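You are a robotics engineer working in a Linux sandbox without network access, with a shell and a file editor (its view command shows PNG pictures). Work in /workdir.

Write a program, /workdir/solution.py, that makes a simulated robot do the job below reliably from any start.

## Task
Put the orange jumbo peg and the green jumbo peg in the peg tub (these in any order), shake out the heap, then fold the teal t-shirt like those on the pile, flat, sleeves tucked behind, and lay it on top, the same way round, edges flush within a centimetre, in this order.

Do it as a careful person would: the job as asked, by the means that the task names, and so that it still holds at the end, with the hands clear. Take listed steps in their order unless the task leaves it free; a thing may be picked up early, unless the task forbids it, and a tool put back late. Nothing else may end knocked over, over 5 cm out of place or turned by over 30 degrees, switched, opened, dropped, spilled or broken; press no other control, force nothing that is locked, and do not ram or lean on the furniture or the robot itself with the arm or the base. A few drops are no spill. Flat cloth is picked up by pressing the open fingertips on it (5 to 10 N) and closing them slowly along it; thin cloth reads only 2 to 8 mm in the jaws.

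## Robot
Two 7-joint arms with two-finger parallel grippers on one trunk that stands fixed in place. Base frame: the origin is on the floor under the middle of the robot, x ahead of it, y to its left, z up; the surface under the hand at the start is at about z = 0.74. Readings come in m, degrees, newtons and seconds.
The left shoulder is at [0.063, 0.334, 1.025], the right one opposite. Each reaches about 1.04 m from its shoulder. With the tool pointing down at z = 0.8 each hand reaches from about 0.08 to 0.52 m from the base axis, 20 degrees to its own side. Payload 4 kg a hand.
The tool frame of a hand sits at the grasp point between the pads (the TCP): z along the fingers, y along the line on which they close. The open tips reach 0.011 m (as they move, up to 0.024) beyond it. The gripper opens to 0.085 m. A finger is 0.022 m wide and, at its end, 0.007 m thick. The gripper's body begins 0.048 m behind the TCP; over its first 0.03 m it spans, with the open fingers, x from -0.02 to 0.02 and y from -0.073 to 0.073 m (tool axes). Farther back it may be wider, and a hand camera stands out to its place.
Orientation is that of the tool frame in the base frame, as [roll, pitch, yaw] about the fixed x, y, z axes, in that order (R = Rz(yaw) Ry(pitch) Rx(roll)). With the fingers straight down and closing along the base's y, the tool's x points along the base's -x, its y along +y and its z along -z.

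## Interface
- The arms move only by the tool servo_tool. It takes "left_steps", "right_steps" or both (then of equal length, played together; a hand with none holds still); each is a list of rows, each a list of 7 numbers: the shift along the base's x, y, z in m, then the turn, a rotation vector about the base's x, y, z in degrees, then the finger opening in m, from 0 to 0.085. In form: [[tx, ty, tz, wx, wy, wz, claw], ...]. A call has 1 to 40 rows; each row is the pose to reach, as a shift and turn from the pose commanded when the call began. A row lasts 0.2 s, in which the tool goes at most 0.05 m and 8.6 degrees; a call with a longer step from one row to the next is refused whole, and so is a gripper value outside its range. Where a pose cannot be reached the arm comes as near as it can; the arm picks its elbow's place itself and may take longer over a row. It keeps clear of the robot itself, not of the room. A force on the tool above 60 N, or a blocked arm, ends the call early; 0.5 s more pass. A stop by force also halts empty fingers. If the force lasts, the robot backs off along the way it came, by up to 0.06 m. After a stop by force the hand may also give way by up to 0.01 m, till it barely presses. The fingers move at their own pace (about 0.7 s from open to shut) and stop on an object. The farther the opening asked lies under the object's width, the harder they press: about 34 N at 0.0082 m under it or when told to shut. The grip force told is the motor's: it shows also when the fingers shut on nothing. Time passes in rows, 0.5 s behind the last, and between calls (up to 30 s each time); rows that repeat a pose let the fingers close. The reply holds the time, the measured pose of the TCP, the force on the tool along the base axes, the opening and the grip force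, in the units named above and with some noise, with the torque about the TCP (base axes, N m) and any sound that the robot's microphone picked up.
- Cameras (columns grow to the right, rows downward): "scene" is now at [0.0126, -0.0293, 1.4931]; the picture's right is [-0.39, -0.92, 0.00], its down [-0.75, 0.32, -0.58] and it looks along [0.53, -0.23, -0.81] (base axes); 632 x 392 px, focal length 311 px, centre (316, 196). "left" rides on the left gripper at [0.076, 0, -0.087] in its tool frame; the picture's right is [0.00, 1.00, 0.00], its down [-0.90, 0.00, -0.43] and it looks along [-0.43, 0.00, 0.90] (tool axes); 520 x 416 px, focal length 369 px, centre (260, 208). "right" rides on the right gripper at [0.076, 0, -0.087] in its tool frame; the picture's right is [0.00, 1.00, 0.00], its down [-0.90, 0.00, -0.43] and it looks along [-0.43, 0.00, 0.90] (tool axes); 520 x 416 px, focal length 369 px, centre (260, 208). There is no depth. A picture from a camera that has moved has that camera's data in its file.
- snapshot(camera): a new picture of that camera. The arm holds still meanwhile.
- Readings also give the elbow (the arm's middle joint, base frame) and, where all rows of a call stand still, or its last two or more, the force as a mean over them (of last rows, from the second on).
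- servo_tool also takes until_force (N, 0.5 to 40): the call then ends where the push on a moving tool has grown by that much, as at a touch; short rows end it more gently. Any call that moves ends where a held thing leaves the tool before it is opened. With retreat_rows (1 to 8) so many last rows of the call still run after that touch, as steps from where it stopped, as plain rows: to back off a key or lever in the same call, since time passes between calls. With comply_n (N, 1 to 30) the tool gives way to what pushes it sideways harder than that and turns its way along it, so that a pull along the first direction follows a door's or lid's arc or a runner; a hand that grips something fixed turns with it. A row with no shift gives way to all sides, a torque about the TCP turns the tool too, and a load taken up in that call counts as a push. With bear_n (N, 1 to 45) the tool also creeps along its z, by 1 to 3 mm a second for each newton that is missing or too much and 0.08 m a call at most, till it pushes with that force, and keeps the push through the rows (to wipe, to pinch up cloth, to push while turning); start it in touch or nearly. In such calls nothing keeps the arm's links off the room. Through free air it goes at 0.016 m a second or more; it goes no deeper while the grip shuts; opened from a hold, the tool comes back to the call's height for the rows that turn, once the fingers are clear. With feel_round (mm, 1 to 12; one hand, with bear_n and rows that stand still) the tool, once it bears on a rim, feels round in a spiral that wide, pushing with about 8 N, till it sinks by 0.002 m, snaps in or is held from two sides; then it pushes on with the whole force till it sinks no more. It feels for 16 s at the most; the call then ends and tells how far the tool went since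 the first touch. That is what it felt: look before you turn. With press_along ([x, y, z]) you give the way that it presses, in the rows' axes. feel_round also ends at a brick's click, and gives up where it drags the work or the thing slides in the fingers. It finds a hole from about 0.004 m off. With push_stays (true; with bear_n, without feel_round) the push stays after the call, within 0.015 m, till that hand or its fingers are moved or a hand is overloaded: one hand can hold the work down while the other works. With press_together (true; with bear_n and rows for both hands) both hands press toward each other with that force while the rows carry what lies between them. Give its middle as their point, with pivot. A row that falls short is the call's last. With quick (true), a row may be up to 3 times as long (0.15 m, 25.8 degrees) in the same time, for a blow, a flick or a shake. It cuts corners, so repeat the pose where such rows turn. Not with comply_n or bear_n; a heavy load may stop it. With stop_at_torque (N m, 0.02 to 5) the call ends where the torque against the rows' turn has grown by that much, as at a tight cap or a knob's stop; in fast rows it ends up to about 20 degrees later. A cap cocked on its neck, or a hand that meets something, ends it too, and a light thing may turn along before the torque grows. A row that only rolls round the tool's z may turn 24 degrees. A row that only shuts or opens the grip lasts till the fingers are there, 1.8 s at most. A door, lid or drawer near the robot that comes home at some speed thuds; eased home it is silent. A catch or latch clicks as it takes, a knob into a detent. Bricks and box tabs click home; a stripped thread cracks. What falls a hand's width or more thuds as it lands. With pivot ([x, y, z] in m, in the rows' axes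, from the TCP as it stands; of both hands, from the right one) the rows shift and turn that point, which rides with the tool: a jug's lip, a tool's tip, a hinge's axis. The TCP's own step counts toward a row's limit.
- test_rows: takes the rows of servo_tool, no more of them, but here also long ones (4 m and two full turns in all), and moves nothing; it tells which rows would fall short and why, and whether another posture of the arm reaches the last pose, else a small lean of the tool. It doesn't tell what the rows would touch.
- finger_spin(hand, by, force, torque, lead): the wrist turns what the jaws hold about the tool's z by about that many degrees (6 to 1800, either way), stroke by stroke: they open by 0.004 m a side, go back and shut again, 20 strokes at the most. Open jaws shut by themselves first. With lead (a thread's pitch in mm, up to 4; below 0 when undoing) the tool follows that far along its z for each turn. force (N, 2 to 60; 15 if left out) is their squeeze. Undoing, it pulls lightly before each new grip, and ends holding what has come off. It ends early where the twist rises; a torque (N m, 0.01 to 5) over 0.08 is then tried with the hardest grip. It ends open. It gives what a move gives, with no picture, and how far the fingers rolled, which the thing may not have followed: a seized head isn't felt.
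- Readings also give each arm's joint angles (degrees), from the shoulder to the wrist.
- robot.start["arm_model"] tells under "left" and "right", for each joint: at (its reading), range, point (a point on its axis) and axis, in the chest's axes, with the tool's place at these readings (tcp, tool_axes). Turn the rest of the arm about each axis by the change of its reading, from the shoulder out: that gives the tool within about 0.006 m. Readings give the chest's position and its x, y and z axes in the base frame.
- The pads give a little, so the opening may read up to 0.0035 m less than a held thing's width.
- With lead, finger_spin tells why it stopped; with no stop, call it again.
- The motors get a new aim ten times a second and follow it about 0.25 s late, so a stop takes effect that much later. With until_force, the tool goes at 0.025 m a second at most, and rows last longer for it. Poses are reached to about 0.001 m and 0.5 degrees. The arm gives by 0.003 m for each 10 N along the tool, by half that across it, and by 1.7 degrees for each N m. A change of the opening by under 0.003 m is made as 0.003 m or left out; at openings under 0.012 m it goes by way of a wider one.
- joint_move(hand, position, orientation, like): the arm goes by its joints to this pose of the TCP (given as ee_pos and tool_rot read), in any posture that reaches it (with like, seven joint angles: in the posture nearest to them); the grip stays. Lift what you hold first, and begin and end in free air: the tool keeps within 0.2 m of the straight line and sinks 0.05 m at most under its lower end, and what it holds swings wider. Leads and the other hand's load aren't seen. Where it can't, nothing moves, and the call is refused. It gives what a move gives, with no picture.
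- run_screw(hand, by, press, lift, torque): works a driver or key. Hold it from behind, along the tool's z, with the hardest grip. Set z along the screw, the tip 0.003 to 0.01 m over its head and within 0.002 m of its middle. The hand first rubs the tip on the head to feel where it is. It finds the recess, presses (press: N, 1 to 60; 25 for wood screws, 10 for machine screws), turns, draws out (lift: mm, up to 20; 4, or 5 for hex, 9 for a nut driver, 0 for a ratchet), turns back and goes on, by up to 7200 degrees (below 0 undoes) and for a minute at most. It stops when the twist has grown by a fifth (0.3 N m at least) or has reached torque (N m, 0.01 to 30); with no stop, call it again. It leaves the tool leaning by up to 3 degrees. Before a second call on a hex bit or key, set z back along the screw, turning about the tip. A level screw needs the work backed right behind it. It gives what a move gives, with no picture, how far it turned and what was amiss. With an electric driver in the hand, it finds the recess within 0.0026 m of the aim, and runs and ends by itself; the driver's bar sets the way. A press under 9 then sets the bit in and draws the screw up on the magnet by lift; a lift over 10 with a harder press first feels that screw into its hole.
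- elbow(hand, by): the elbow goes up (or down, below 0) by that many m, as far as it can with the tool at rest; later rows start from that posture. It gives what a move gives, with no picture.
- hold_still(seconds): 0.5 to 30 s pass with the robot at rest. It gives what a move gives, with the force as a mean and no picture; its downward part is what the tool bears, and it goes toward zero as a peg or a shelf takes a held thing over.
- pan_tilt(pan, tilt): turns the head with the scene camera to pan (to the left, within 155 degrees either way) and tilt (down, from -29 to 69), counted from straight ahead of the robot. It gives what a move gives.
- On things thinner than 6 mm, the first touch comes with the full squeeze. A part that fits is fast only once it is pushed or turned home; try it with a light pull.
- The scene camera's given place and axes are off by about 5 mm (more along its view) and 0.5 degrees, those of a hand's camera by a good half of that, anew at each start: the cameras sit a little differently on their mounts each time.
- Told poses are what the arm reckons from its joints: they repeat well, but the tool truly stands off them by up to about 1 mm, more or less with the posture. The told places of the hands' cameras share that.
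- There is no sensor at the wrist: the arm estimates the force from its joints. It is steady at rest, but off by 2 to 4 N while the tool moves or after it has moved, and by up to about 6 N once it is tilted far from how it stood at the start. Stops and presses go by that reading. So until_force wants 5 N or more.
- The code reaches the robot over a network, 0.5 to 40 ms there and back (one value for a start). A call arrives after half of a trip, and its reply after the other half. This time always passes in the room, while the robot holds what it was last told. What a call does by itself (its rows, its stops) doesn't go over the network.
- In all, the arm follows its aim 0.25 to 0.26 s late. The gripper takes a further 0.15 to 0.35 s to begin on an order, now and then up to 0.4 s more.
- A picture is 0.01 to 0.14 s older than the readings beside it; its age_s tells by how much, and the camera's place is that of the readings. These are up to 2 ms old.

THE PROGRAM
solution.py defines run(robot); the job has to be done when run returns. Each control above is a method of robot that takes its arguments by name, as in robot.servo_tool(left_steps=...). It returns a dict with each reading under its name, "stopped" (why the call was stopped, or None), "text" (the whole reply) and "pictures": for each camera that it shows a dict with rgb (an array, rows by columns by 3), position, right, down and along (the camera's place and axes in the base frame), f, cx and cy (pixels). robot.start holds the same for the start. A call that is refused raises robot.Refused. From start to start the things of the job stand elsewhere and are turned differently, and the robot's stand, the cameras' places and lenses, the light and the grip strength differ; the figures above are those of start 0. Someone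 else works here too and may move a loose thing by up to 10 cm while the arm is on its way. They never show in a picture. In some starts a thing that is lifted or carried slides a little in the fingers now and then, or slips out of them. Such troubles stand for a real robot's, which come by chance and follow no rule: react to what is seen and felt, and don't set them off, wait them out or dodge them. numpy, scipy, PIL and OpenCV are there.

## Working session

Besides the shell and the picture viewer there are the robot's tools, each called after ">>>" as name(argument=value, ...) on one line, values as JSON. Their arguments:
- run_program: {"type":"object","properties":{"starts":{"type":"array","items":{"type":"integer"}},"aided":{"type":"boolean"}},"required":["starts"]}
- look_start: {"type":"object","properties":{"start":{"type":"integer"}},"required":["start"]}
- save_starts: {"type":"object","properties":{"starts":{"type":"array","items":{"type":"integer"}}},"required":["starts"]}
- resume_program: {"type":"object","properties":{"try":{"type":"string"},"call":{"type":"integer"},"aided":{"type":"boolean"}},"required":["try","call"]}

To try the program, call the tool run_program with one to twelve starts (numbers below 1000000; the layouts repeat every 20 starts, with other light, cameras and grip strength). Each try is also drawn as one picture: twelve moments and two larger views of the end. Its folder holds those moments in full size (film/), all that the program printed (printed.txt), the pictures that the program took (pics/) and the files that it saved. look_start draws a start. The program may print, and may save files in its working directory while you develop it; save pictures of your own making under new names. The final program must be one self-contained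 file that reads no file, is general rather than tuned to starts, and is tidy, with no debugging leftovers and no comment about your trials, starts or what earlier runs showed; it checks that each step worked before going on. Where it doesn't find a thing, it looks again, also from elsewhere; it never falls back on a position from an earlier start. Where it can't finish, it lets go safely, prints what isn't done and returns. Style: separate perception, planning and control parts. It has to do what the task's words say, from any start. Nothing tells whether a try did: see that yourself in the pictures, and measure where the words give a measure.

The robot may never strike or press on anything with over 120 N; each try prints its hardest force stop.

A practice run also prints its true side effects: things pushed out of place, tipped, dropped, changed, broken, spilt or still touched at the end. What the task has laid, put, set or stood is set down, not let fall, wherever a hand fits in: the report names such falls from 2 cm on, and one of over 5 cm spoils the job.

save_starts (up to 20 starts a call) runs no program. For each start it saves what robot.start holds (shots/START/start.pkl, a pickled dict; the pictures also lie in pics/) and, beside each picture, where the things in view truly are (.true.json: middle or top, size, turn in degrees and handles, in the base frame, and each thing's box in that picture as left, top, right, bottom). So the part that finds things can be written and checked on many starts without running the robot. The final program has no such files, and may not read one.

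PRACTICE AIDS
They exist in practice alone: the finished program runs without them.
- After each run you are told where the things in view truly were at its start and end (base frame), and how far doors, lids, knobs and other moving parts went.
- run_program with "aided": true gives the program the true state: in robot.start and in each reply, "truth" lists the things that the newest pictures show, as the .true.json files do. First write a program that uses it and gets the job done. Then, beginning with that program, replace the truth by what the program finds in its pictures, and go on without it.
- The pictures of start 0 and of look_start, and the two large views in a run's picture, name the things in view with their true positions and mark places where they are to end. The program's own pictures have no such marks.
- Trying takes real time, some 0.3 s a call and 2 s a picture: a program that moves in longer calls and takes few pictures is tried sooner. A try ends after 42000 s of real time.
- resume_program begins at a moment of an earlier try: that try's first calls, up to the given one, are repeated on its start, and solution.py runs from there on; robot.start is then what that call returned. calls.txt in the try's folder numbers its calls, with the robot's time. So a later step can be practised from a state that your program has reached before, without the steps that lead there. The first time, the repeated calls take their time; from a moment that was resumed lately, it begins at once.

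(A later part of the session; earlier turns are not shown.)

View /workdir/view/a.png

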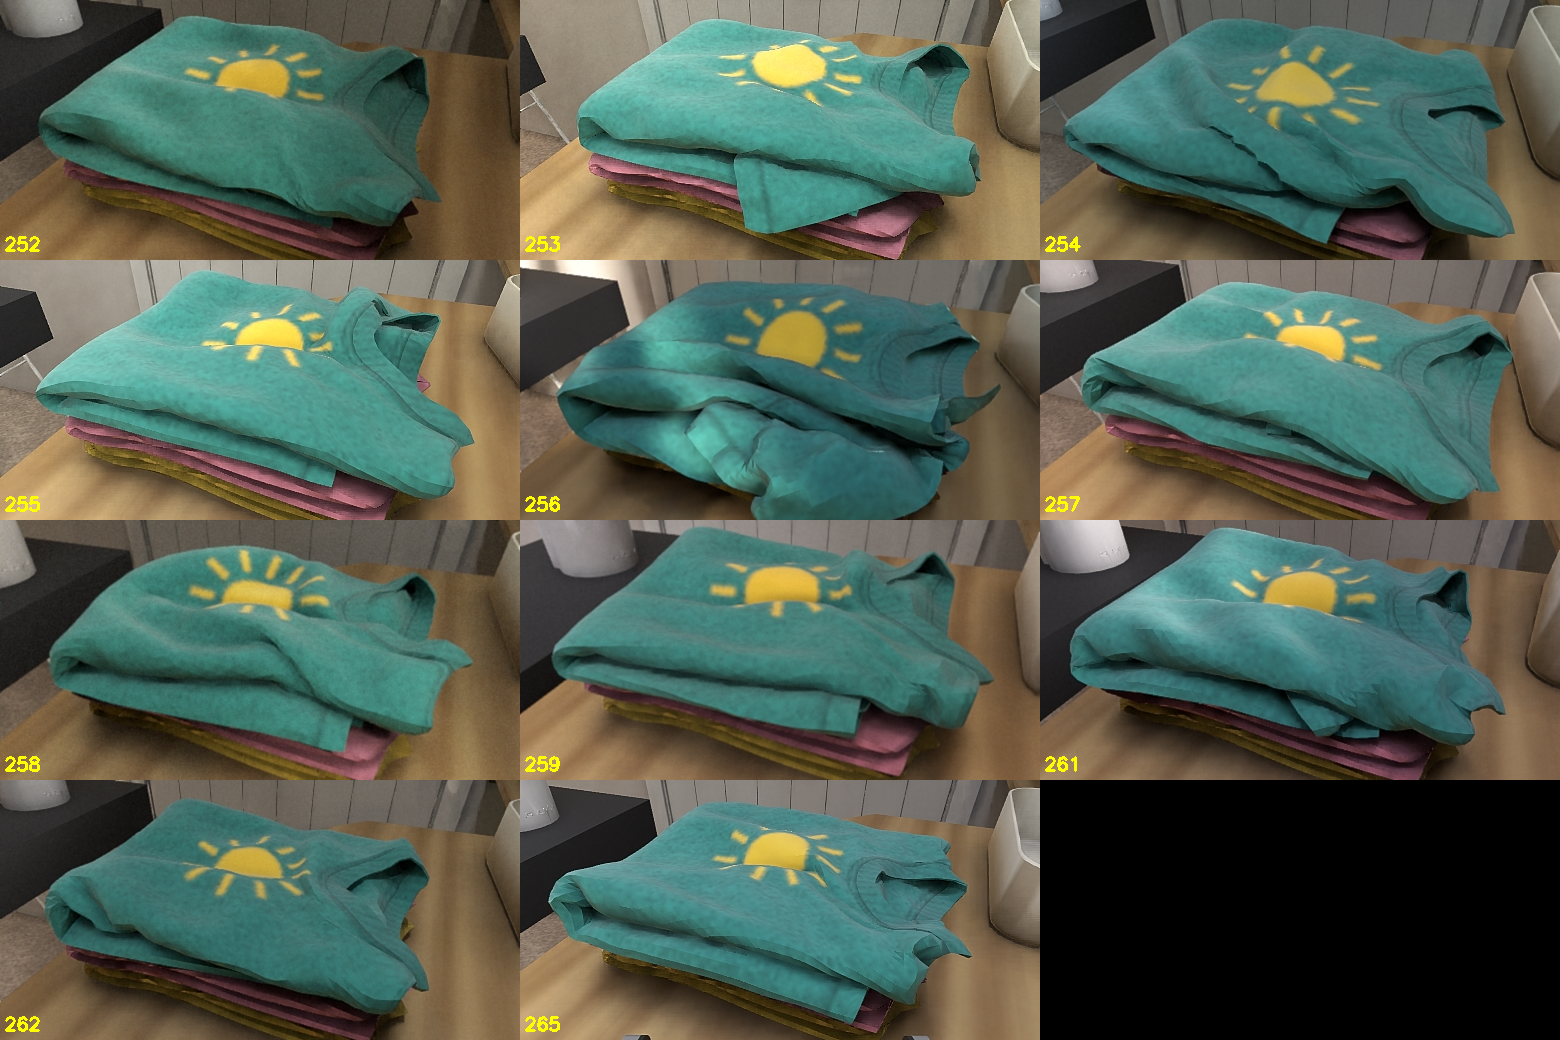

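View /workdir/view/b.png

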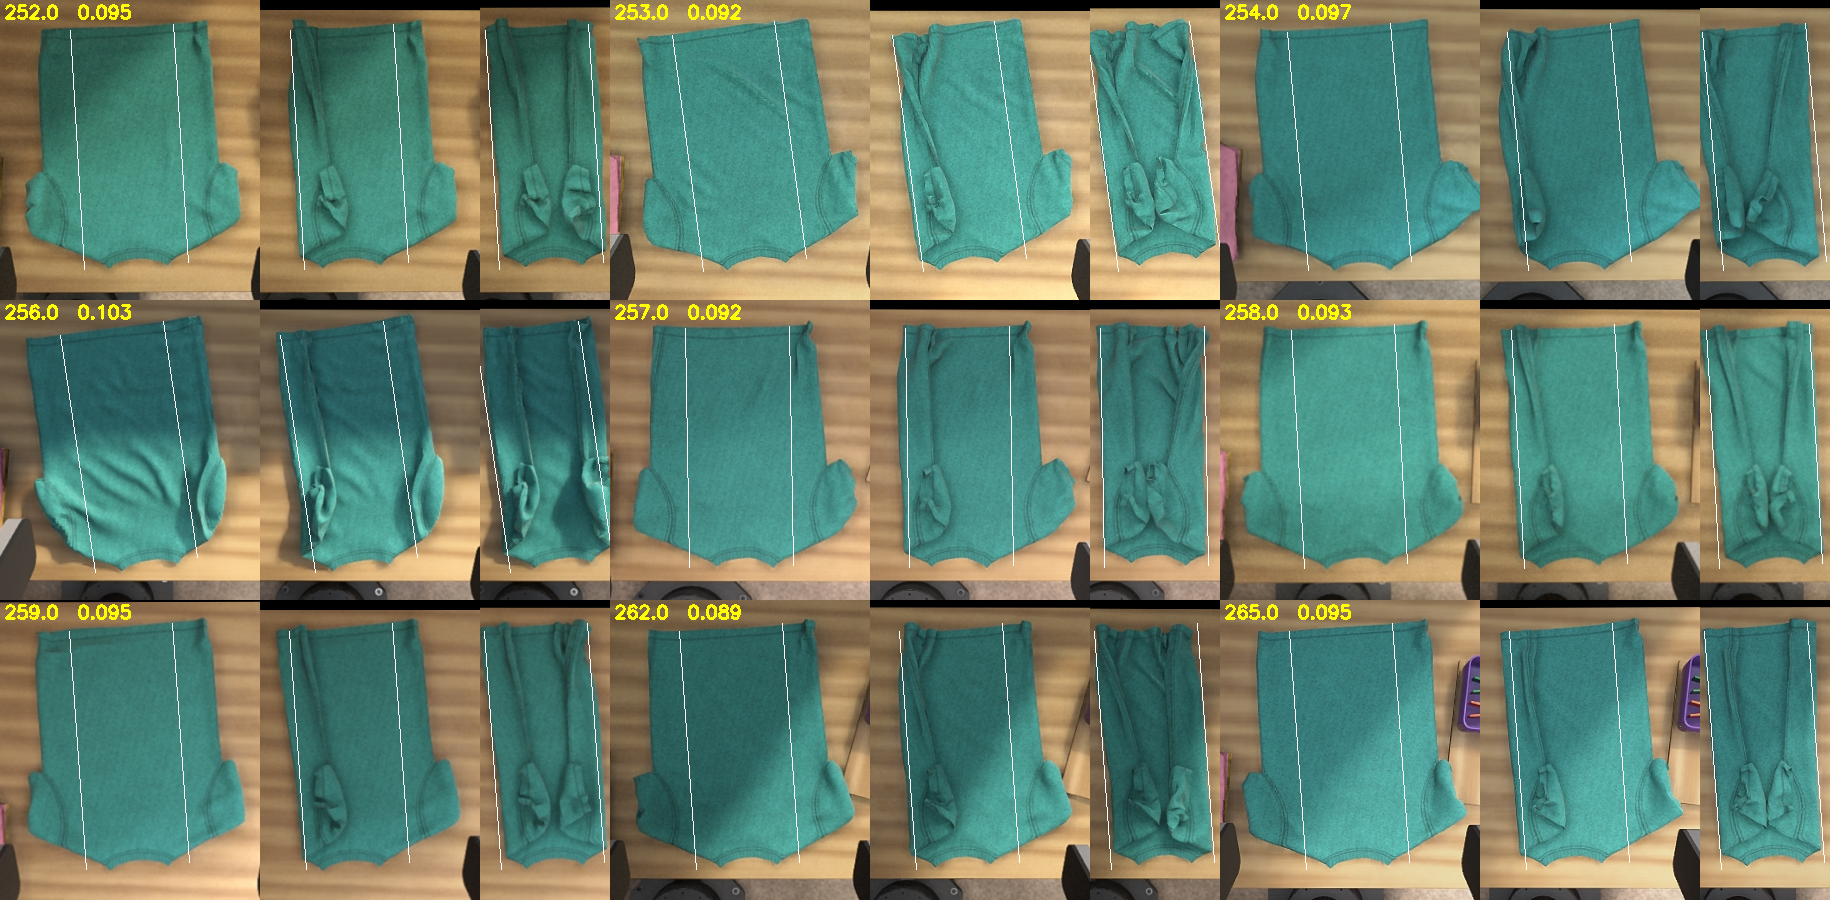

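```bash
cd /workdir; wc -l src/*.py; cat src/10_geometry.py src/20_perception.py
```

```text
  173 src/10_geometry.py
  459 src/20_perception.py
  313 src/30_planning.py
  198 src/40_control.py
  407 src/50_job.py
 1550 total
import cv2
import numpy as np
from scipy import ndimage, optimize
from scipy.spatial import distance
from scipy.spatial.transform import Rotation

HANDS = ("left", "right")
SIDE = {"left": 1, "right": -1}
OTHER = {"left": "right", "right": "left"}
UP = np.array([0.0, 0.0, 1.0])
OPEN = 0.085
TABLE = 0.74
TUB_RIM = TABLE + 0.05
PILE_TOP = TABLE + 0.042
PEG_THICKNESS = 0.012
HAND_BALLS = np.array([[0, 0, -0.25, 0.047], [0, 0, -0.19, 0.047], [0, 0, -0.13, 0.042],
                       [0, 0.03, -0.07, 0.03], [0, -0.03, -0.07, 0.03], [0, 0, -0.02, 0.02],
                       [0.07, 0.03, -0.1, 0.025], [0.07, -0.03, -0.1, 0.025], [-0.06, 0, -0.11, 0.022]])
BALLS = np.r_[[0.055] * 4, [0.05] * 4, HAND_BALLS[:, 3]]
FINGER_BALL = 13
CAMERA_PLACE, CAMERA_PITCH = np.array([0.076, 0.0, -0.087]), 64.5


class Trouble(Exception):
    """A step did not work out."""


# ---------------------------------------------------------------- geometry

def unit(v):
    v = np.asarray(v, float)
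    return v / max(np.linalg.norm(v), 1e-12)


def heading(degrees):
    return np.array([np.cos(np.radians(degrees)), np.sin(np.radians(degrees))])


def bearing(v):
    return float(np.degrees(np.arctan2(v[1], v[0])))


def wrap(degrees, period=360.0):
    return (degrees + period / 2) % period - period / 2


def left_of(v):
    return np.array([-v[1], v[0]])


def at(xy, z):
    return np.array([xy[0], xy[1], z], float)


def turn2(degrees):
    c, s = heading(degrees)
    return np.array([[c, -s], [s, c]])


def tip_reach(gap):
    """How far the fingertips stand out beyond the tool point."""
    return 0.024 - 0.013 * (gap / OPEN) ** 2.3


def tool(azimuth, pitch=90.0, roll=0.0):
    """Fingers pointing toward an azimuth and pitched down; at roll 0 the camera is on top and the jaws are level."""
    level = Rotation.from_matrix([[0, 0, 1], [0, -1, 0], [1, 0, 0]])
    return (Rotation.from_euler("ZY", [azimuth, pitch], degrees=True) * level
            * Rotation.from_euler("z", roll, degrees=True))


class Pose:
    """Where a hand is to be: tool place, tool turn and finger opening."""

    def __init__(self, p, rot, gap):
        self.p, self.rot, self.gap = np.array(p, float), rot, float(gap)

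    def but(self, p=None, rot=None, gap=None, shift=(0.0, 0.0, 0.0)):
        return Pose((self.p if p is None else np.asarray(p)) + shift, self.rot if rot is None else rot,
                    self.gap if gap is None else gap)

    def toward(self, other, share):
        turn = (other.rot * self.rot.inv()).as_rotvec()
        return Pose(self.p + share * (other.p - self.p), Rotation.from_rotvec(share * turn) * self.rot,
                    self.gap + share * (other.gap - self.gap))

    def angle_to(self, other):
        return float(np.degrees((other.rot * self.rot.inv()).magnitude()))

    @property
    def ahead(self):
        return self.rot.apply(UP)

    @property
    def tip(self):
        return self.p + tip_reach(self.gap) * self.ahead

    @property
    def jaws(self):
        return bearing(self.rot.apply([0, 1, 0]))

    def opened(self, gap):
        """The pose with another opening and the fingertips in the same place."""
        return Pose(self.tip - tip_reach(gap) * self.ahead, self.rot, gap)


class Kinematics:
    """One arm's joints, from the model that the robot tells at the start."""

    def __init__(self, start, hand):
        model = start["arm_model"][hand]
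        axes, chest = np.array(start["chest axes"]).T, np.array(start["chest position"])
        self.side = SIDE[hand]
        self.zero = np.radians(model["at"])
        self.limits = np.radians(model["range"])
        self.points = np.array(model["point"]) @ axes.T + chest
        self.axes = np.array([unit(axes @ a) for a in model["axis"]])
        self.cross = [np.cross(np.eye(3), a) for a in self.axes]
        self.tcp = axes @ model["tcp"] + chest
        self.tool_axes = axes @ np.array(model["tool_axes"]).T
        self.shoulder = self.points[0, :2]

    def forward(self, q):
        """Tool place, tool axes, and each joint's point and axis."""
        turn, shift, points, axes = np.eye(3), np.zeros(3), [], []
        for point, axis, k, angle in zip(self.points, self.axes, self.cross, q - self.zero):
            points.append(turn @ point + shift)
            axes.append(turn @ axis)
            step = np.eye(3) + np.sin(angle) * k + (1 - np.cos(angle)) * k @ k
            shift = shift + turn @ (point - step @ point)
            turn = turn @ step
        return turn @ self.tcp + shift, turn @ self.tool_axes, np.array(points), np.array(axes)

    def azimuth(self, p):
        return bearing(np.asarray(p)[:2] - self.shoulder)

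    def posture(self, p, rot):
        """Elbow-up joint angles for a tool pose, or None where there are none."""
        axes = rot.as_matrix()
        shoulder = at(self.shoulder, self.points[1, 2])
        wrist = np.asarray(p) - axes[:, 2] * np.linalg.norm(self.tcp - self.points[5])
        upper = np.linalg.norm(self.points[3] - self.points[1])
        fore = np.linalg.norm(self.points[5] - self.points[3])
        span = np.linalg.norm(wrist - shoulder)
        if not upper - fore < span < upper + fore:
            return None
        q = np.zeros(7)
        q[0] = -self.side * np.radians(self.azimuth(wrist))
        q[1] = (np.arccos((wrist - shoulder)[2] / span)
                - np.arccos((upper ** 2 + span ** 2 - fore ** 2) / (2 * upper * span)))
        q[3] = np.pi - np.arccos((upper ** 2 + fore ** 2 - span ** 2) / (2 * upper * fore))
        _, straight, _, joint_axes = self.forward(q)
        rest = Rotation.from_matrix(axes @ straight.T)
        basis = np.stack([np.cross(joint_axes[5], straight[:, 2]), joint_axes[5], straight[:, 2]], 1)
        local = basis.T @ rest.as_matrix() @ basis
        q[4] = self.side * np.arctan2(local[1, 2], local[0, 2])
        q[5] = np.arccos(np.clip(local[2, 2], -1, 1))
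        q[6] = self.side * np.arctan2(local[2, 1], -local[2, 0])
        return q if np.all((q > self.limits[:, 0]) & (q < self.limits[:, 1])) else None

    def ease(self, q):
        """Degrees that a posture keeps from joint ends and from singular postures."""
        ends = np.minimum(q - self.limits[:, 0], self.limits[:, 1] - q)
        return float(np.degrees(min(ends.min(), abs(q[1]) + 0.12, abs(q[5]), q[3] / 2)))

    def body(self, q):
        """Middles of the balls that stand for the arm and its hand; their radii are BALLS."""
        tcp, axes, points, _ = self.forward(q)
        links = [points[a] + share * (points[b] - points[a])
                 for a, b in ((1, 3), (3, 5)) for share in (0.25, 0.5, 0.75, 1.0)]
        return np.vstack([links, tcp + HAND_BALLS[:, :3] @ axes.T])


# ---------------------------------------------------------------- perception

# hue range in degrees, least saturation, least brightness
COLOURS = {"teal": (150, 205, 0.18, 0.03), "sunlit teal": (115, 205, 0.16, 0.03), "pink": (312, 370, 0.16, 0.15),
           "purple": (245, 305, 0.18, 0.1), "yellow": (22, 70, 0.35, 0.15), "orange": (5, 40, 0.25, 0.25),
           "green": (90, 175, 0.2, 0.1)}

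# A t-shirt's body as (across, along) from the middle of its collar, and the room that its sleeves may take.
SHIRT_WIDTH, SHIRT_LENGTH, NECK_HALF = 0.32, 0.432, 0.054
HALF_BODY = np.array([[0, 0.018], [0.03, 0.014], [NECK_HALF, 0], [0.138, 0.053], [0.16, 0.18], [0.16, SHIRT_LENGTH]])
BODY = np.vstack([HALF_BODY, HALF_BODY[::-1] * [-1, 1]])
SLEEVES = np.array([[0.13, 0.04], [0.27, 0.04], [0.27, 0.27], [-0.27, 0.27], [-0.27, 0.04], [-0.13, 0.04]])

# Half of a peg's outline in mm, from its handles to its jaws, and the least match: lying on its side, or on one arm.
PEG_ON_SIDE = (np.array([[3, 0], [0, 3.5], [-39, 10.5], [-39, 14.3], [-3, 10.3], [27, 8.3], [39, 5], [39, 0], [24, 0],
                         [18, 3.3], [11, 0]]), 0.53)
PEG_ON_ARM = (np.array([[-39, 0], [-39, 8.5], [39, 8.5], [39, 0]]), 0.7)


class View:
    """One picture with its camera; gap is the opening of the fingers before a hand's camera."""

    def __init__(self, picture, gap=None):
        self.rgb = np.asarray(picture["rgb"], np.float32) / 255
        self.position = np.array(picture["position"], float)
        self.axes = np.array([picture["right"], picture["down"], picture["along"]], float)
        self.f, self.centre = float(picture["f"]), np.array([picture["cx"], picture["cy"]], float)
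        self.gap = gap

    def sample(self, points):
        """The colours at points in the room, and which of them are in the picture and clear of the fingers."""
        local = (points - self.position) @ self.axes.T
        flat = local[..., :2] / np.maximum(local[..., 2:], 1e-3)
        pixels = (self.centre - 0.5 + self.f * flat).astype(np.float32)
        seen = np.all((pixels >= 0) & (pixels <= np.array(self.rgb.shape[1::-1]) - 1), -1)
        if self.gap is not None:
            seen &= (np.abs(flat[..., 0]) < 4.1 * self.gap - 0.02) | (flat[..., 1] < 0.06 + 0.8 * self.gap)
        return cv2.remap(self.rgb, pixels, None, cv2.INTER_LINEAR), seen


class Map:
    """A view laid out on a plane: a level one, or with axes given, any other."""

    def __init__(self, view, centre, half, cell, axes=((1, 0, 0), (0, 1, 0))):
        axes = np.array(axes, float)
        self.cell, self.corner = cell, axes @ centre - half
        steps = np.arange(-half, half, cell)
        self.rgb, self.seen = view.sample(centre + np.stack(np.meshgrid(steps, steps), -1) @ axes)
        self.hue, self.saturation, self.brightness = cv2.split(cv2.cvtColor(
            cv2.GaussianBlur(self.rgb, (0, 0), 0.7), cv2.COLOR_RGB2HSV))

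    def coloured(self, name):
        low, high, saturation, brightness = COLOURS[name]
        return (((self.hue - low) % 360 <= high - low) & (self.saturation >= saturation)
                & (self.brightness >= brightness))

    def points(self, mask):
        return self.corner + self.cell * np.argwhere(mask)[:, ::-1]

    def cells(self, points):
        return (np.asarray(points) - self.corner) / self.cell

    def read(self, field, points):
        return ndimage.map_coordinates(field, self.cells(points).T[::-1], order=1, mode="nearest")

    def disc(self, radius):
        return cv2.getStructuringElement(cv2.MORPH_ELLIPSE, (2 * max(1, round(radius / self.cell)) + 1,) * 2)

    def blobs(self, mask, least_area, bridge):
        """The patches of a mask with their holes filled, largest first."""
        mask = cv2.morphologyEx(mask.astype(np.uint8), cv2.MORPH_CLOSE, self.disc(bridge))
        labels, count = ndimage.label(ndimage.binary_fill_holes(mask))
        areas = np.bincount(labels.ravel(), minlength=count + 1)[1:] * self.cell ** 2
        return [labels == k + 1 for k in np.argsort(-areas) if areas[k] >= least_area]

    def whole(self, mask):
        """Whether all of a patch is in view."""
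        inside = np.pad(self.seen[1:-1, 1:-1], 1)
        return bool(inside[ndimage.binary_dilation(mask)].all())


class Box:
    """A rectangle on a level: its length runs along ahead."""

    def __init__(self, points, ahead):
        self.ahead, self.left = unit(ahead), left_of(unit(ahead))
        local = points @ np.array([self.ahead, self.left]).T
        low, high = np.percentile(local, [0.05, 99.95], 0)
        self.length, self.width = high - low
        self.centre, self.centroid = (low + high) / 2 @ np.array([self.ahead, self.left]), points.mean(0)

    def local(self, points):
        return (np.asarray(points) - self.centre) @ np.array([self.ahead, self.left]).T

    def place(self, along, across):
        return self.centre + along * self.ahead + across * self.left

    def distance(self, points):
        """How far points lie outside the box; below zero inside it."""
        return (np.abs(self.local(points)) - [self.length / 2, self.width / 2]).max(-1)


def tightest_box(points, toward=(1.0, 0.0)):
    """The smallest box round points; of the two ways along its length, ahead is the one nearer to toward."""
    _, (first, second), angle = cv2.minAreaRect(points.astype(np.float32))
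    ahead = heading(angle if first >= second else angle + 90)
    return Box(points, ahead if ahead @ toward >= 0 else -ahead)


def side_edges(local, stations, thickness=0.012):
    """The right and left ends of points, given as (along, across), at each station along them."""
    bands = [local[np.abs(local[:, 0] - s) <= thickness / 2, 1] for s in stations]
    return np.array([(b.min(), b.max()) if len(b) else (np.nan, np.nan) for b in bands])


def squared_box(points, ahead):
    """The box round a folded garment, turned to the line midway between its sides."""
    box = Box(points, ahead)
    for _ in range(2):
        stations = np.linspace(-0.36, 0.36, 13) * box.length
        middles = side_edges(box.local(points), stations).mean(1)
        known = np.isfinite(middles)
        if known.sum() > 2:
            box = Box(points, box.ahead + np.polyfit(stations[known], middles[known], 1)[0] * box.left)
    return box


def neck_notch(box, points):
    """How deep the far end of a box's contents is cut out in the middle."""
    local = box.local(points)[:, ::-1]
    ends = side_edges(local, np.arange(-0.07, 0.0701, 0.005), 0.006)[:, 1]
    return float(min(np.nanmax(ends[:10]), np.nanmax(ends[-10:])) - np.nanmin(ends[10:-10]))


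def find_patch(view, colour, near, z, half, least_area, cell=0.002):
    """The points of the largest patch of a colour, and whether all of it is in view; (None, False) if there is none."""
    plan = Map(view, at(near, z), half, cell)
    patches = plan.blobs(plan.coloured(colour), least_area, 0.003)
    return (plan.points(patches[0]), plan.whole(patches[0])) if patches else (None, False)


def pile_box(points):
    """The box of the pile's top shirt, with ahead toward its collar, whose thin tips don't show in full."""
    box = squared_box(points, tightest_box(points).ahead)
    box = max(box, Box(points, -box.ahead), key=lambda b: neck_notch(b, points))
    box.centre, box.length = box.place(0.003, 0.0), box.length + 0.006
    return box


def edge_field(picture, faint):
    """The edges in a picture as two fields that tell their direction, whichever side is the brighter."""
    dx, dy = (np.atleast_3d(cv2.Sobel(picture, -1, *order, scale=1 / 8)) for order in ((1, 0), (0, 1)))
    size = (dx ** 2 + dy ** 2).sum(-1) + faint ** 2
    return (dx ** 2 - dy ** 2).sum(-1) / size, (2 * dx * dy).sum(-1) / size


def peg_match(plan, colour, half_outline, angles):
    """Where colour and edges best match a peg's outline: (score, middle, angle)."""
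    red, green, blue = cv2.split(cv2.GaussianBlur(plan.rgb, (0, 0), 0.5))
    if colour == "orange":
        tint = np.maximum(red - green - np.maximum(0.9 * (green - blue), 2.5 * (blue - green)), -0.1) + 0.6 * red
    else:
        tint = np.maximum(green - np.maximum(red, blue), 0.0)
< truncated lines 344-346 >
...one, 0), round(0.048 / plan.cell)
    for angle in angles:
        corners = np.round((outline @ turn2(angle).T / plan.cell + size) * 8 + 3.5).astype(np.int32)
        peg = cv2.resize(cv2.fillPoly(np.zeros((16 * size + 8,) * 2, np.float32), [corners], 1), None,
                         fx=1 / 8, fy=1 / 8, interpolation=cv2.INTER_AREA)
        rim = edge_field(peg, 0.2)
        by_edges = sum(cv2.filter2D(a, -1, b) for a, b in zip(edges, rim)) / np.hypot(*rim).sum()
        window = cv2.dilate((peg > 0.5).astype(np.uint8), plan.disc(0.005)).astype(np.float32)
        window /= window.sum()
        peg -= (peg * window).sum()
        peg /= np.sqrt((peg ** 2 * window).sum())
        mean, square, match = (cv2.filter2D(a, -1, b) for a, b in
                               ((tint, window), (tint ** 2, window), (tint, peg * window)))
        by_colour = match / np.sqrt(np.maximum(square - mean ** 2, 0) + 0.02 ** 2)
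        score = plan.seen * np.sqrt(np.maximum(by_colour, 0) * np.maximum(by_edges, 0))
        top = np.unravel_index(score.argmax(), score.shape)
        if score[top] > best[0]:
            best = (float(score[top]), plan.corner + plan.cell * np.array(top[::-1]), angle)
    return best


def find_peg(view, colour, near, half, shapes=(PEG_ON_SIDE,)):
    """The middle of a peg and the way to its jaws, or None."""
    z = TABLE + 0.023
    for half_outline, least in shapes:
        score, middle, angle = peg_match(Map(view, at(near, z), half, 0.002), colour, half_outline, range(0, 360, 6))
        if score > least:
            _, middle, angle = peg_match(Map(view, at(middle, z), 0.055, 0.001), colour, half_outline,
                                         range(angle - 4, angle + 5, 2))
            return middle, heading(angle)
    return None


def peg_in_tub(view, colour, tub):
    """The middle of what shows of a peg inside the tub, or None."""
    plan = Map(view, at(tub.centre, TABLE + 0.03), 0.09, 0.002)
    points = plan.points(plan.coloured(colour) & plan.seen)
    points = points[tub.distance(points) < -0.009]
    return points.mean(0) if len(points) * plan.cell ** 2 > 0.0003 else None


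def tub_stayed(view, tub):
    """Whether what is seen of the tub is still within its box."""
    points, _ = find_patch(view, "purple", tub.centre, TUB_RIM, 0.2, 0.001)
    return points is not None and np.mean(tub.distance(points) > 0.01) < 0.03


def shirt_mask(plan):
    """The largest patch of teal cloth, or None."""
    cloth = cv2.morphologyEx(plan.coloured("sunlit teal").astype(np.uint8), cv2.MORPH_OPEN, np.ones((2, 2), np.uint8))
    teal = plan.coloured("teal")
    return next((patch for patch in plan.blobs(cloth, 0.006, 0.003) if teal[patch].mean() > 0.15), None)


def find_print(plan, mask):
    """The middle of the print on the shirt's front, or None where it doesn't show."""
    inner = cv2.erode(mask.astype(np.uint8), plan.disc(0.008)) > 0
    points = plan.points(inner & plan.coloured("yellow"))
    return np.median(points, 0) if len(points) * plan.cell ** 2 > 0.0009 else None


def hangs_front_on(view, middle, line):
    """Whether the print is seen on a shirt that hangs round a place, with its width along a line."""
    plan = Map(view, middle, 0.24, 0.003, (at(line, 0.0), UP))
    mask = shirt_mask(plan)
    return mask is not None and find_print(plan, mask) is not None


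class Cloth:
    """The shirt as it lies, seen from above."""

    def __init__(self, view, near, z=TABLE + 0.006, half=0.5):
        self.map, self.z = Map(view, at(near, z), half, 0.002), z
        self.mask = shirt_mask(self.map)
        self.found = self.mask is not None
        if self.found:
            self.points = self.map.points(self.mask)
            self.area = len(self.points) * self.map.cell ** 2
            self.whole = self.map.whole(self.mask)
            self.emblem = find_print(self.map, self.mask)
            self.front_up = self.emblem is not None
            self.depth = self.map.cell * (ndimage.distance_transform_edt(self.mask)
                                          - ndimage.distance_transform_edt(~self.mask))

    def extreme(self, way, near=None, within=np.inf):
        """The point of the cloth that lies farthest along a way, of those near a place."""
        points = self.points
        if near is not None:
            apart = np.linalg.norm(points - near, axis=1)
            points = points[apart <= max(within, apart.min() + 0.01)]
        reach = points @ unit(way)
        return points[reach > reach.max() - 0.003].mean(0)

    def outward(self, point):
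        """The way out of the cloth at a point of its edge."""
        return unit(point - self.points[np.linalg.norm(self.points - point, axis=1) < 0.045].mean(0))


def along_outline(corners, step=0.008):
    return np.vstack([np.linspace(a, b, int(np.linalg.norm(b - a) / step) + 2)[:-1]
                      for a, b in zip(corners[:-1], corners[1:])])


class ShirtFit:
    """The best match of a flat t-shirt to the cloth, laid on from the hem.

    collar is the middle of its top and down the way to its hem. neck is where the top is seen to be: that is
    nearer to the hem by turn_up, if the hem is turned up.
    """

    HEM = along_outline(np.array([[0.16, 0.26], [0.16, SHIRT_LENGTH], [-0.16, SHIRT_LENGTH], [-0.16, 0.26]]))
    TOP = along_outline(np.vstack([HALF_BODY[3:0:-1] * [-1, 1], HALF_BODY[:4]]))

    def __init__(self, cloth):
        self.cloth = cloth
        self.cell, self.corner = 0.004, np.array([-0.4, -0.2])
        self.body, self.outside = self.templates()
        self.inner = np.argwhere(self.body[::2, ::2] > 0.5)[:, ::-1] * 2 * self.cell + self.corner
        self.sparse = cloth.map.corner + 4 * cloth.map.cell * np.argwhere(cloth.mask[::4, ::4])[:, ::-1]
        best = max((self.refine(guess, self.score, 1.0) for guess in self.guesses()), key=self.score)
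        self.collar, self.down = best[:2], heading(best[2])
        self.cover, self.spill, self.hem, _ = self.measures(best)
        slid = max((best + at(by * self.down, 0.0) for by in np.arange(0, 0.1, 0.005)), key=self.top_score)
        slid = self.refine(slid, self.top_score, 0.4)
        self.neck, self.top = slid[:2], self.top_score(slid)
        self.turn_up = float((self.neck - self.collar) @ self.down)

    @staticmethod
    def refine(pose, score, stride):
        simplex = pose + stride * np.vstack([np.zeros(3), np.diag([0.015, 0.015, 6])])
        return optimize.minimize(lambda x: -score(x), pose, method="Nelder-Mead",
                                 options={"initial_simplex": simplex, "xatol": 5e-4, "fatol": 1e-4, "maxfev": 200}).x

    def templates(self):
        body, sleeves = (cv2.fillPoly(np.zeros((200, 200), np.float32),
                                      [np.round((shape - self.corner) / self.cell * 16).astype(np.int32)], 1, shift=4)
                         for shape in (BODY, SLEEVES))
        return body, cv2.GaussianBlur(1 - np.maximum(body, sleeves), (0, 0), 1)

    @staticmethod
    def axes(angle):
        return np.array([left_of(heading(angle)), heading(angle)])

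    def on_edge(self, part, pose, within):
        depth = self.cloth.map.read(self.cloth.depth, pose[:2] + part @ self.axes(pose[2]))
        return float(np.mean(1 / (1 + (depth / within) ** 2)))

    def top_score(self, pose):
        return self.on_edge(self.TOP, pose, 0.005)

    def measures(self, pose):
        """The shares of the body that are covered, of cloth beyond the shirt, and of hem and top on the cloth's edge."""
        axes = self.axes(pose[2])
        inner = self.cloth.map.read(self.cloth.depth, pose[:2] + self.inner @ axes)
        local = ((self.sparse - pose[:2]) @ axes.T - self.corner) / self.cell
        spill = ndimage.map_coordinates(self.outside, local.T[::-1], order=1, cval=1).sum() / len(self.inner)
        return (np.clip(0.5 + inner / 0.008, 0, 1).mean(), spill,
                self.on_edge(self.HEM, pose, 0.015), self.on_edge(self.TOP, pose, 0.008))

    def score(self, pose):
        cover, spill, hem, top = self.measures(pose)
        return cover - 5 * spill + 0.7 * hem + 0.15 * top ** 2

    def guesses(self):
        """The likeliest poses among those that put the hem at the cloth's far end, for each way."""
        poses = []
        for angle in range(0, 360, 10):
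            axes = self.axes(angle)
            local = self.sparse @ axes.T
            end = np.percentile(local[:, 1], 98)
            middle = np.median(local[local[:, 1] > end - 0.15, 0])
            poses.append(np.r_[np.array([middle, end + 0.008 - SHIRT_LENGTH]) @ axes, angle])
        scores = np.array([self.score(pose) for pose in poses])
        peaks = np.flatnonzero((scores >= np.roll(scores, 1)) & (scores >= np.roll(scores, -1)))
        return [poses[k] for k in peaks[np.argsort(-scores[peaks])[:4]]]

    def place(self, across, along):
        return self.collar + across * left_of(self.down) + along * self.down

    def local(self, points):
        return (points - self.collar) @ np.array([left_of(self.down), self.down]).T

    @property
    def shows_hem(self):
        return self.hem > 0.78 and self.cover > 0.6 and self.spill < 0.028

    @property
    def shows_top(self):
        return self.hem > 0.72 and self.top > 0.55 and self.turn_up < 0.1

    @property
    def flat(self):
        return (self.shows_hem and self.cover > 0.93 and self.turn_up < 0.018 and self.cloth.area > 0.131
                and self.top > (0.62 if self.cloth.area > 0.134 else 0.69))


class Strip:
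    """The shirt with its sides folded in: a box with ahead toward the hem, and the half widths along it."""

    def __init__(self, cloth, ahead):
        self.cloth, self.box = cloth, squared_box(cloth.points, ahead)
        stations = np.arange(0.05, self.box.length - 0.02, 0.02) - self.box.length / 2
        edges = side_edges(self.box.local(cloth.points), stations)
        middle = np.nanmedian(edges.mean(1))
        self.box.centre, self.halves = self.box.place(0.0, middle), np.abs(edges - middle)

    @property
    def even(self):
        return (not self.cloth.front_up and abs(self.box.length - SHIRT_LENGTH) < 0.025
                and abs(self.halves.mean() - 0.094) < 0.013 and np.abs(self.halves - 0.094).max() < 0.026)

    def shoulders(self):
        """For each hand the pinch point at a corner of the strip, where the folded side lies on the shoulder."""
        across = (np.clip(self.halves[:2].mean(0), 0.08, 0.098)[::-1] - 0.019) * [1, -1]
        ends = side_edges(self.box.local(self.cloth.points)[:, ::-1], across, 0.004)[:, 0]
        along = max(ends.mean() + 0.016, ends.max() + 0.014)
        return {hand: self.box.place(along, aside) for hand, aside in zip(HANDS, across)}


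def cloth_on_pile(view, pile, height):
    cloth = Cloth(view, pile.centre, PILE_TOP + height, 0.22)
    if not cloth.found:
        raise Trouble("the shirt isn't seen on the pile")
    return cloth


def lower_half(view, pile):
    """Where the hem's middle is, along and across the pile, with only the strip's lower half laid down."""
    local = pile.local(cloth_on_pile(view, pile, 0.006).points)
    sides = side_edges(local, (0.0, 0.018, 0.036))
    hem = side_edges(local[:, ::-1], np.mean(sides) + np.array([-0.05, 0.0, 0.05]))[:, 1]
    if not -0.035 < np.diff(sides).mean() - pile.width < 0.025:
        raise Trouble("the strip's lower half doesn't lie folded on the pile")
    return np.array([hem.mean(), sides.mean()])


class PileGauge:
    """Measures on the pile with the head's camera. A view of the bare pile takes out that camera's own error."""

    COLLAR_BEYOND_PRINT, FOLD_BULGE = 0.117, 0.008

    def __init__(self, view, pile):
        points, _ = find_patch(view, "pink", pile.centre, PILE_TOP - 0.01, 0.22, 0.015)
        if points is None or np.linalg.norm(points.mean(0) - pile.centroid) > 0.035:
            raise Trouble("the pile is no longer where it was")
        self.pile, self.error = pile, points.mean(0) - pile.centroid

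    def upper_half(self, view):
        """How far the held collar is off, along and across the pile, for a centred shirt; the fold follows it half way."""
        emblem = cloth_on_pile(view, self.pile, 0.022).emblem
        if emblem is None:
            raise Trouble("the shirt's print doesn't show on top")
        local = self.pile.local(cloth_on_pile(view, self.pile, 0.008).points - self.error)
        collar = self.pile.local(emblem - self.error)[0] + self.COLLAR_BEYOND_PRINT
        fold = side_edges(local[:, ::-1], (-0.05, 0.0, 0.05))[:, 0].mean() - self.FOLD_BULGE
        return np.array([(collar + fold) / 1.5, side_edges(local, (0.0, 0.02, 0.04)).mean()])


def roughness(view, pile):
    """The contrast of the creases on the folded shirt, below its collar and apart from its print."""
    plan = Map(view, at(pile.centre, PILE_TOP + 0.015), 0.13, 0.001)
    cloth = shirt_mask(plan)
    plain = cloth & (cv2.dilate(plan.coloured("yellow").astype(np.uint8), plan.disc(0.004)) == 0)
    inner = plain & (cv2.erode(cloth.astype(np.uint8), plan.disc(0.016)) > 0)
    light = np.log(plan.rgb[..., 1] + plan.rgb[..., 2] + 0.05) * plain
    fine, coarse = (cv2.GaussianBlur(light, (0, 0), size)[inner]
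                    / cv2.GaussianBlur(plain.astype(np.float32), (0, 0), size)[inner] for size in (1.8, 7))
    return float(np.percentile(np.abs(fine - coarse)[pile.local(plan.points(inner))[:, 0] < 0.04], 97))


class Packet:
    """The folded shirt on the pile, seen from above.

    misfit is how far its worst edge is from the pile's, and off_centre how far its print is from the middle line.
    """

    def __init__(self, view, pile):
        cloth = cloth_on_pile(view, pile, 0.008)
        local, half = pile.local(cloth.points), np.array([pile.length, pile.width]) / 2
        outermost = np.percentile(local, [0.1, 99.85], 0) - [-half, half]
        sides = side_edges(local, np.arange(-0.08, 0.061, 0.02)) - [-half[1], half[1]]
        fold = side_edges(local[:, ::-1], (-0.06, -0.03, 0.0, 0.03, 0.06))[:, 0] + half[0]
        self.misfit = np.abs(np.r_[outermost.ravel(), fold.mean(), 0.85 * sides.mean(0), 0.6 * sides.ravel()]).max()
        under = Map(view, at(pile.centre, PILE_TOP - 0.01), 0.25, 0.002)
        uncovered = sum(np.sum(pile.distance(under.points(patch)) > 0.008)
                        for patch in under.blobs(under.coloured("pink"), 0.001, 0.002)) * under.cell ** 2
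        self.in_place = cloth.front_up and self.misfit < 0.03 and uncovered < 0.0005
        self.off_centre = abs(pile.local(cloth.emblem)[1]) if self.in_place else np.inf
        self.roughness = roughness(view, pile) if self.in_place else np.inf

    def neat(self, leniency):
        """Whether it is flush, centred and smooth; a leniency from 0 to 1 uses up the margin for errors of measure."""
        return (self.misfit < 0.0085 + 0.0015 * leniency and self.off_centre < 0.013 + 0.005 * leniency
                and self.roughness < 0.105 + 0.04 * leniency)
```

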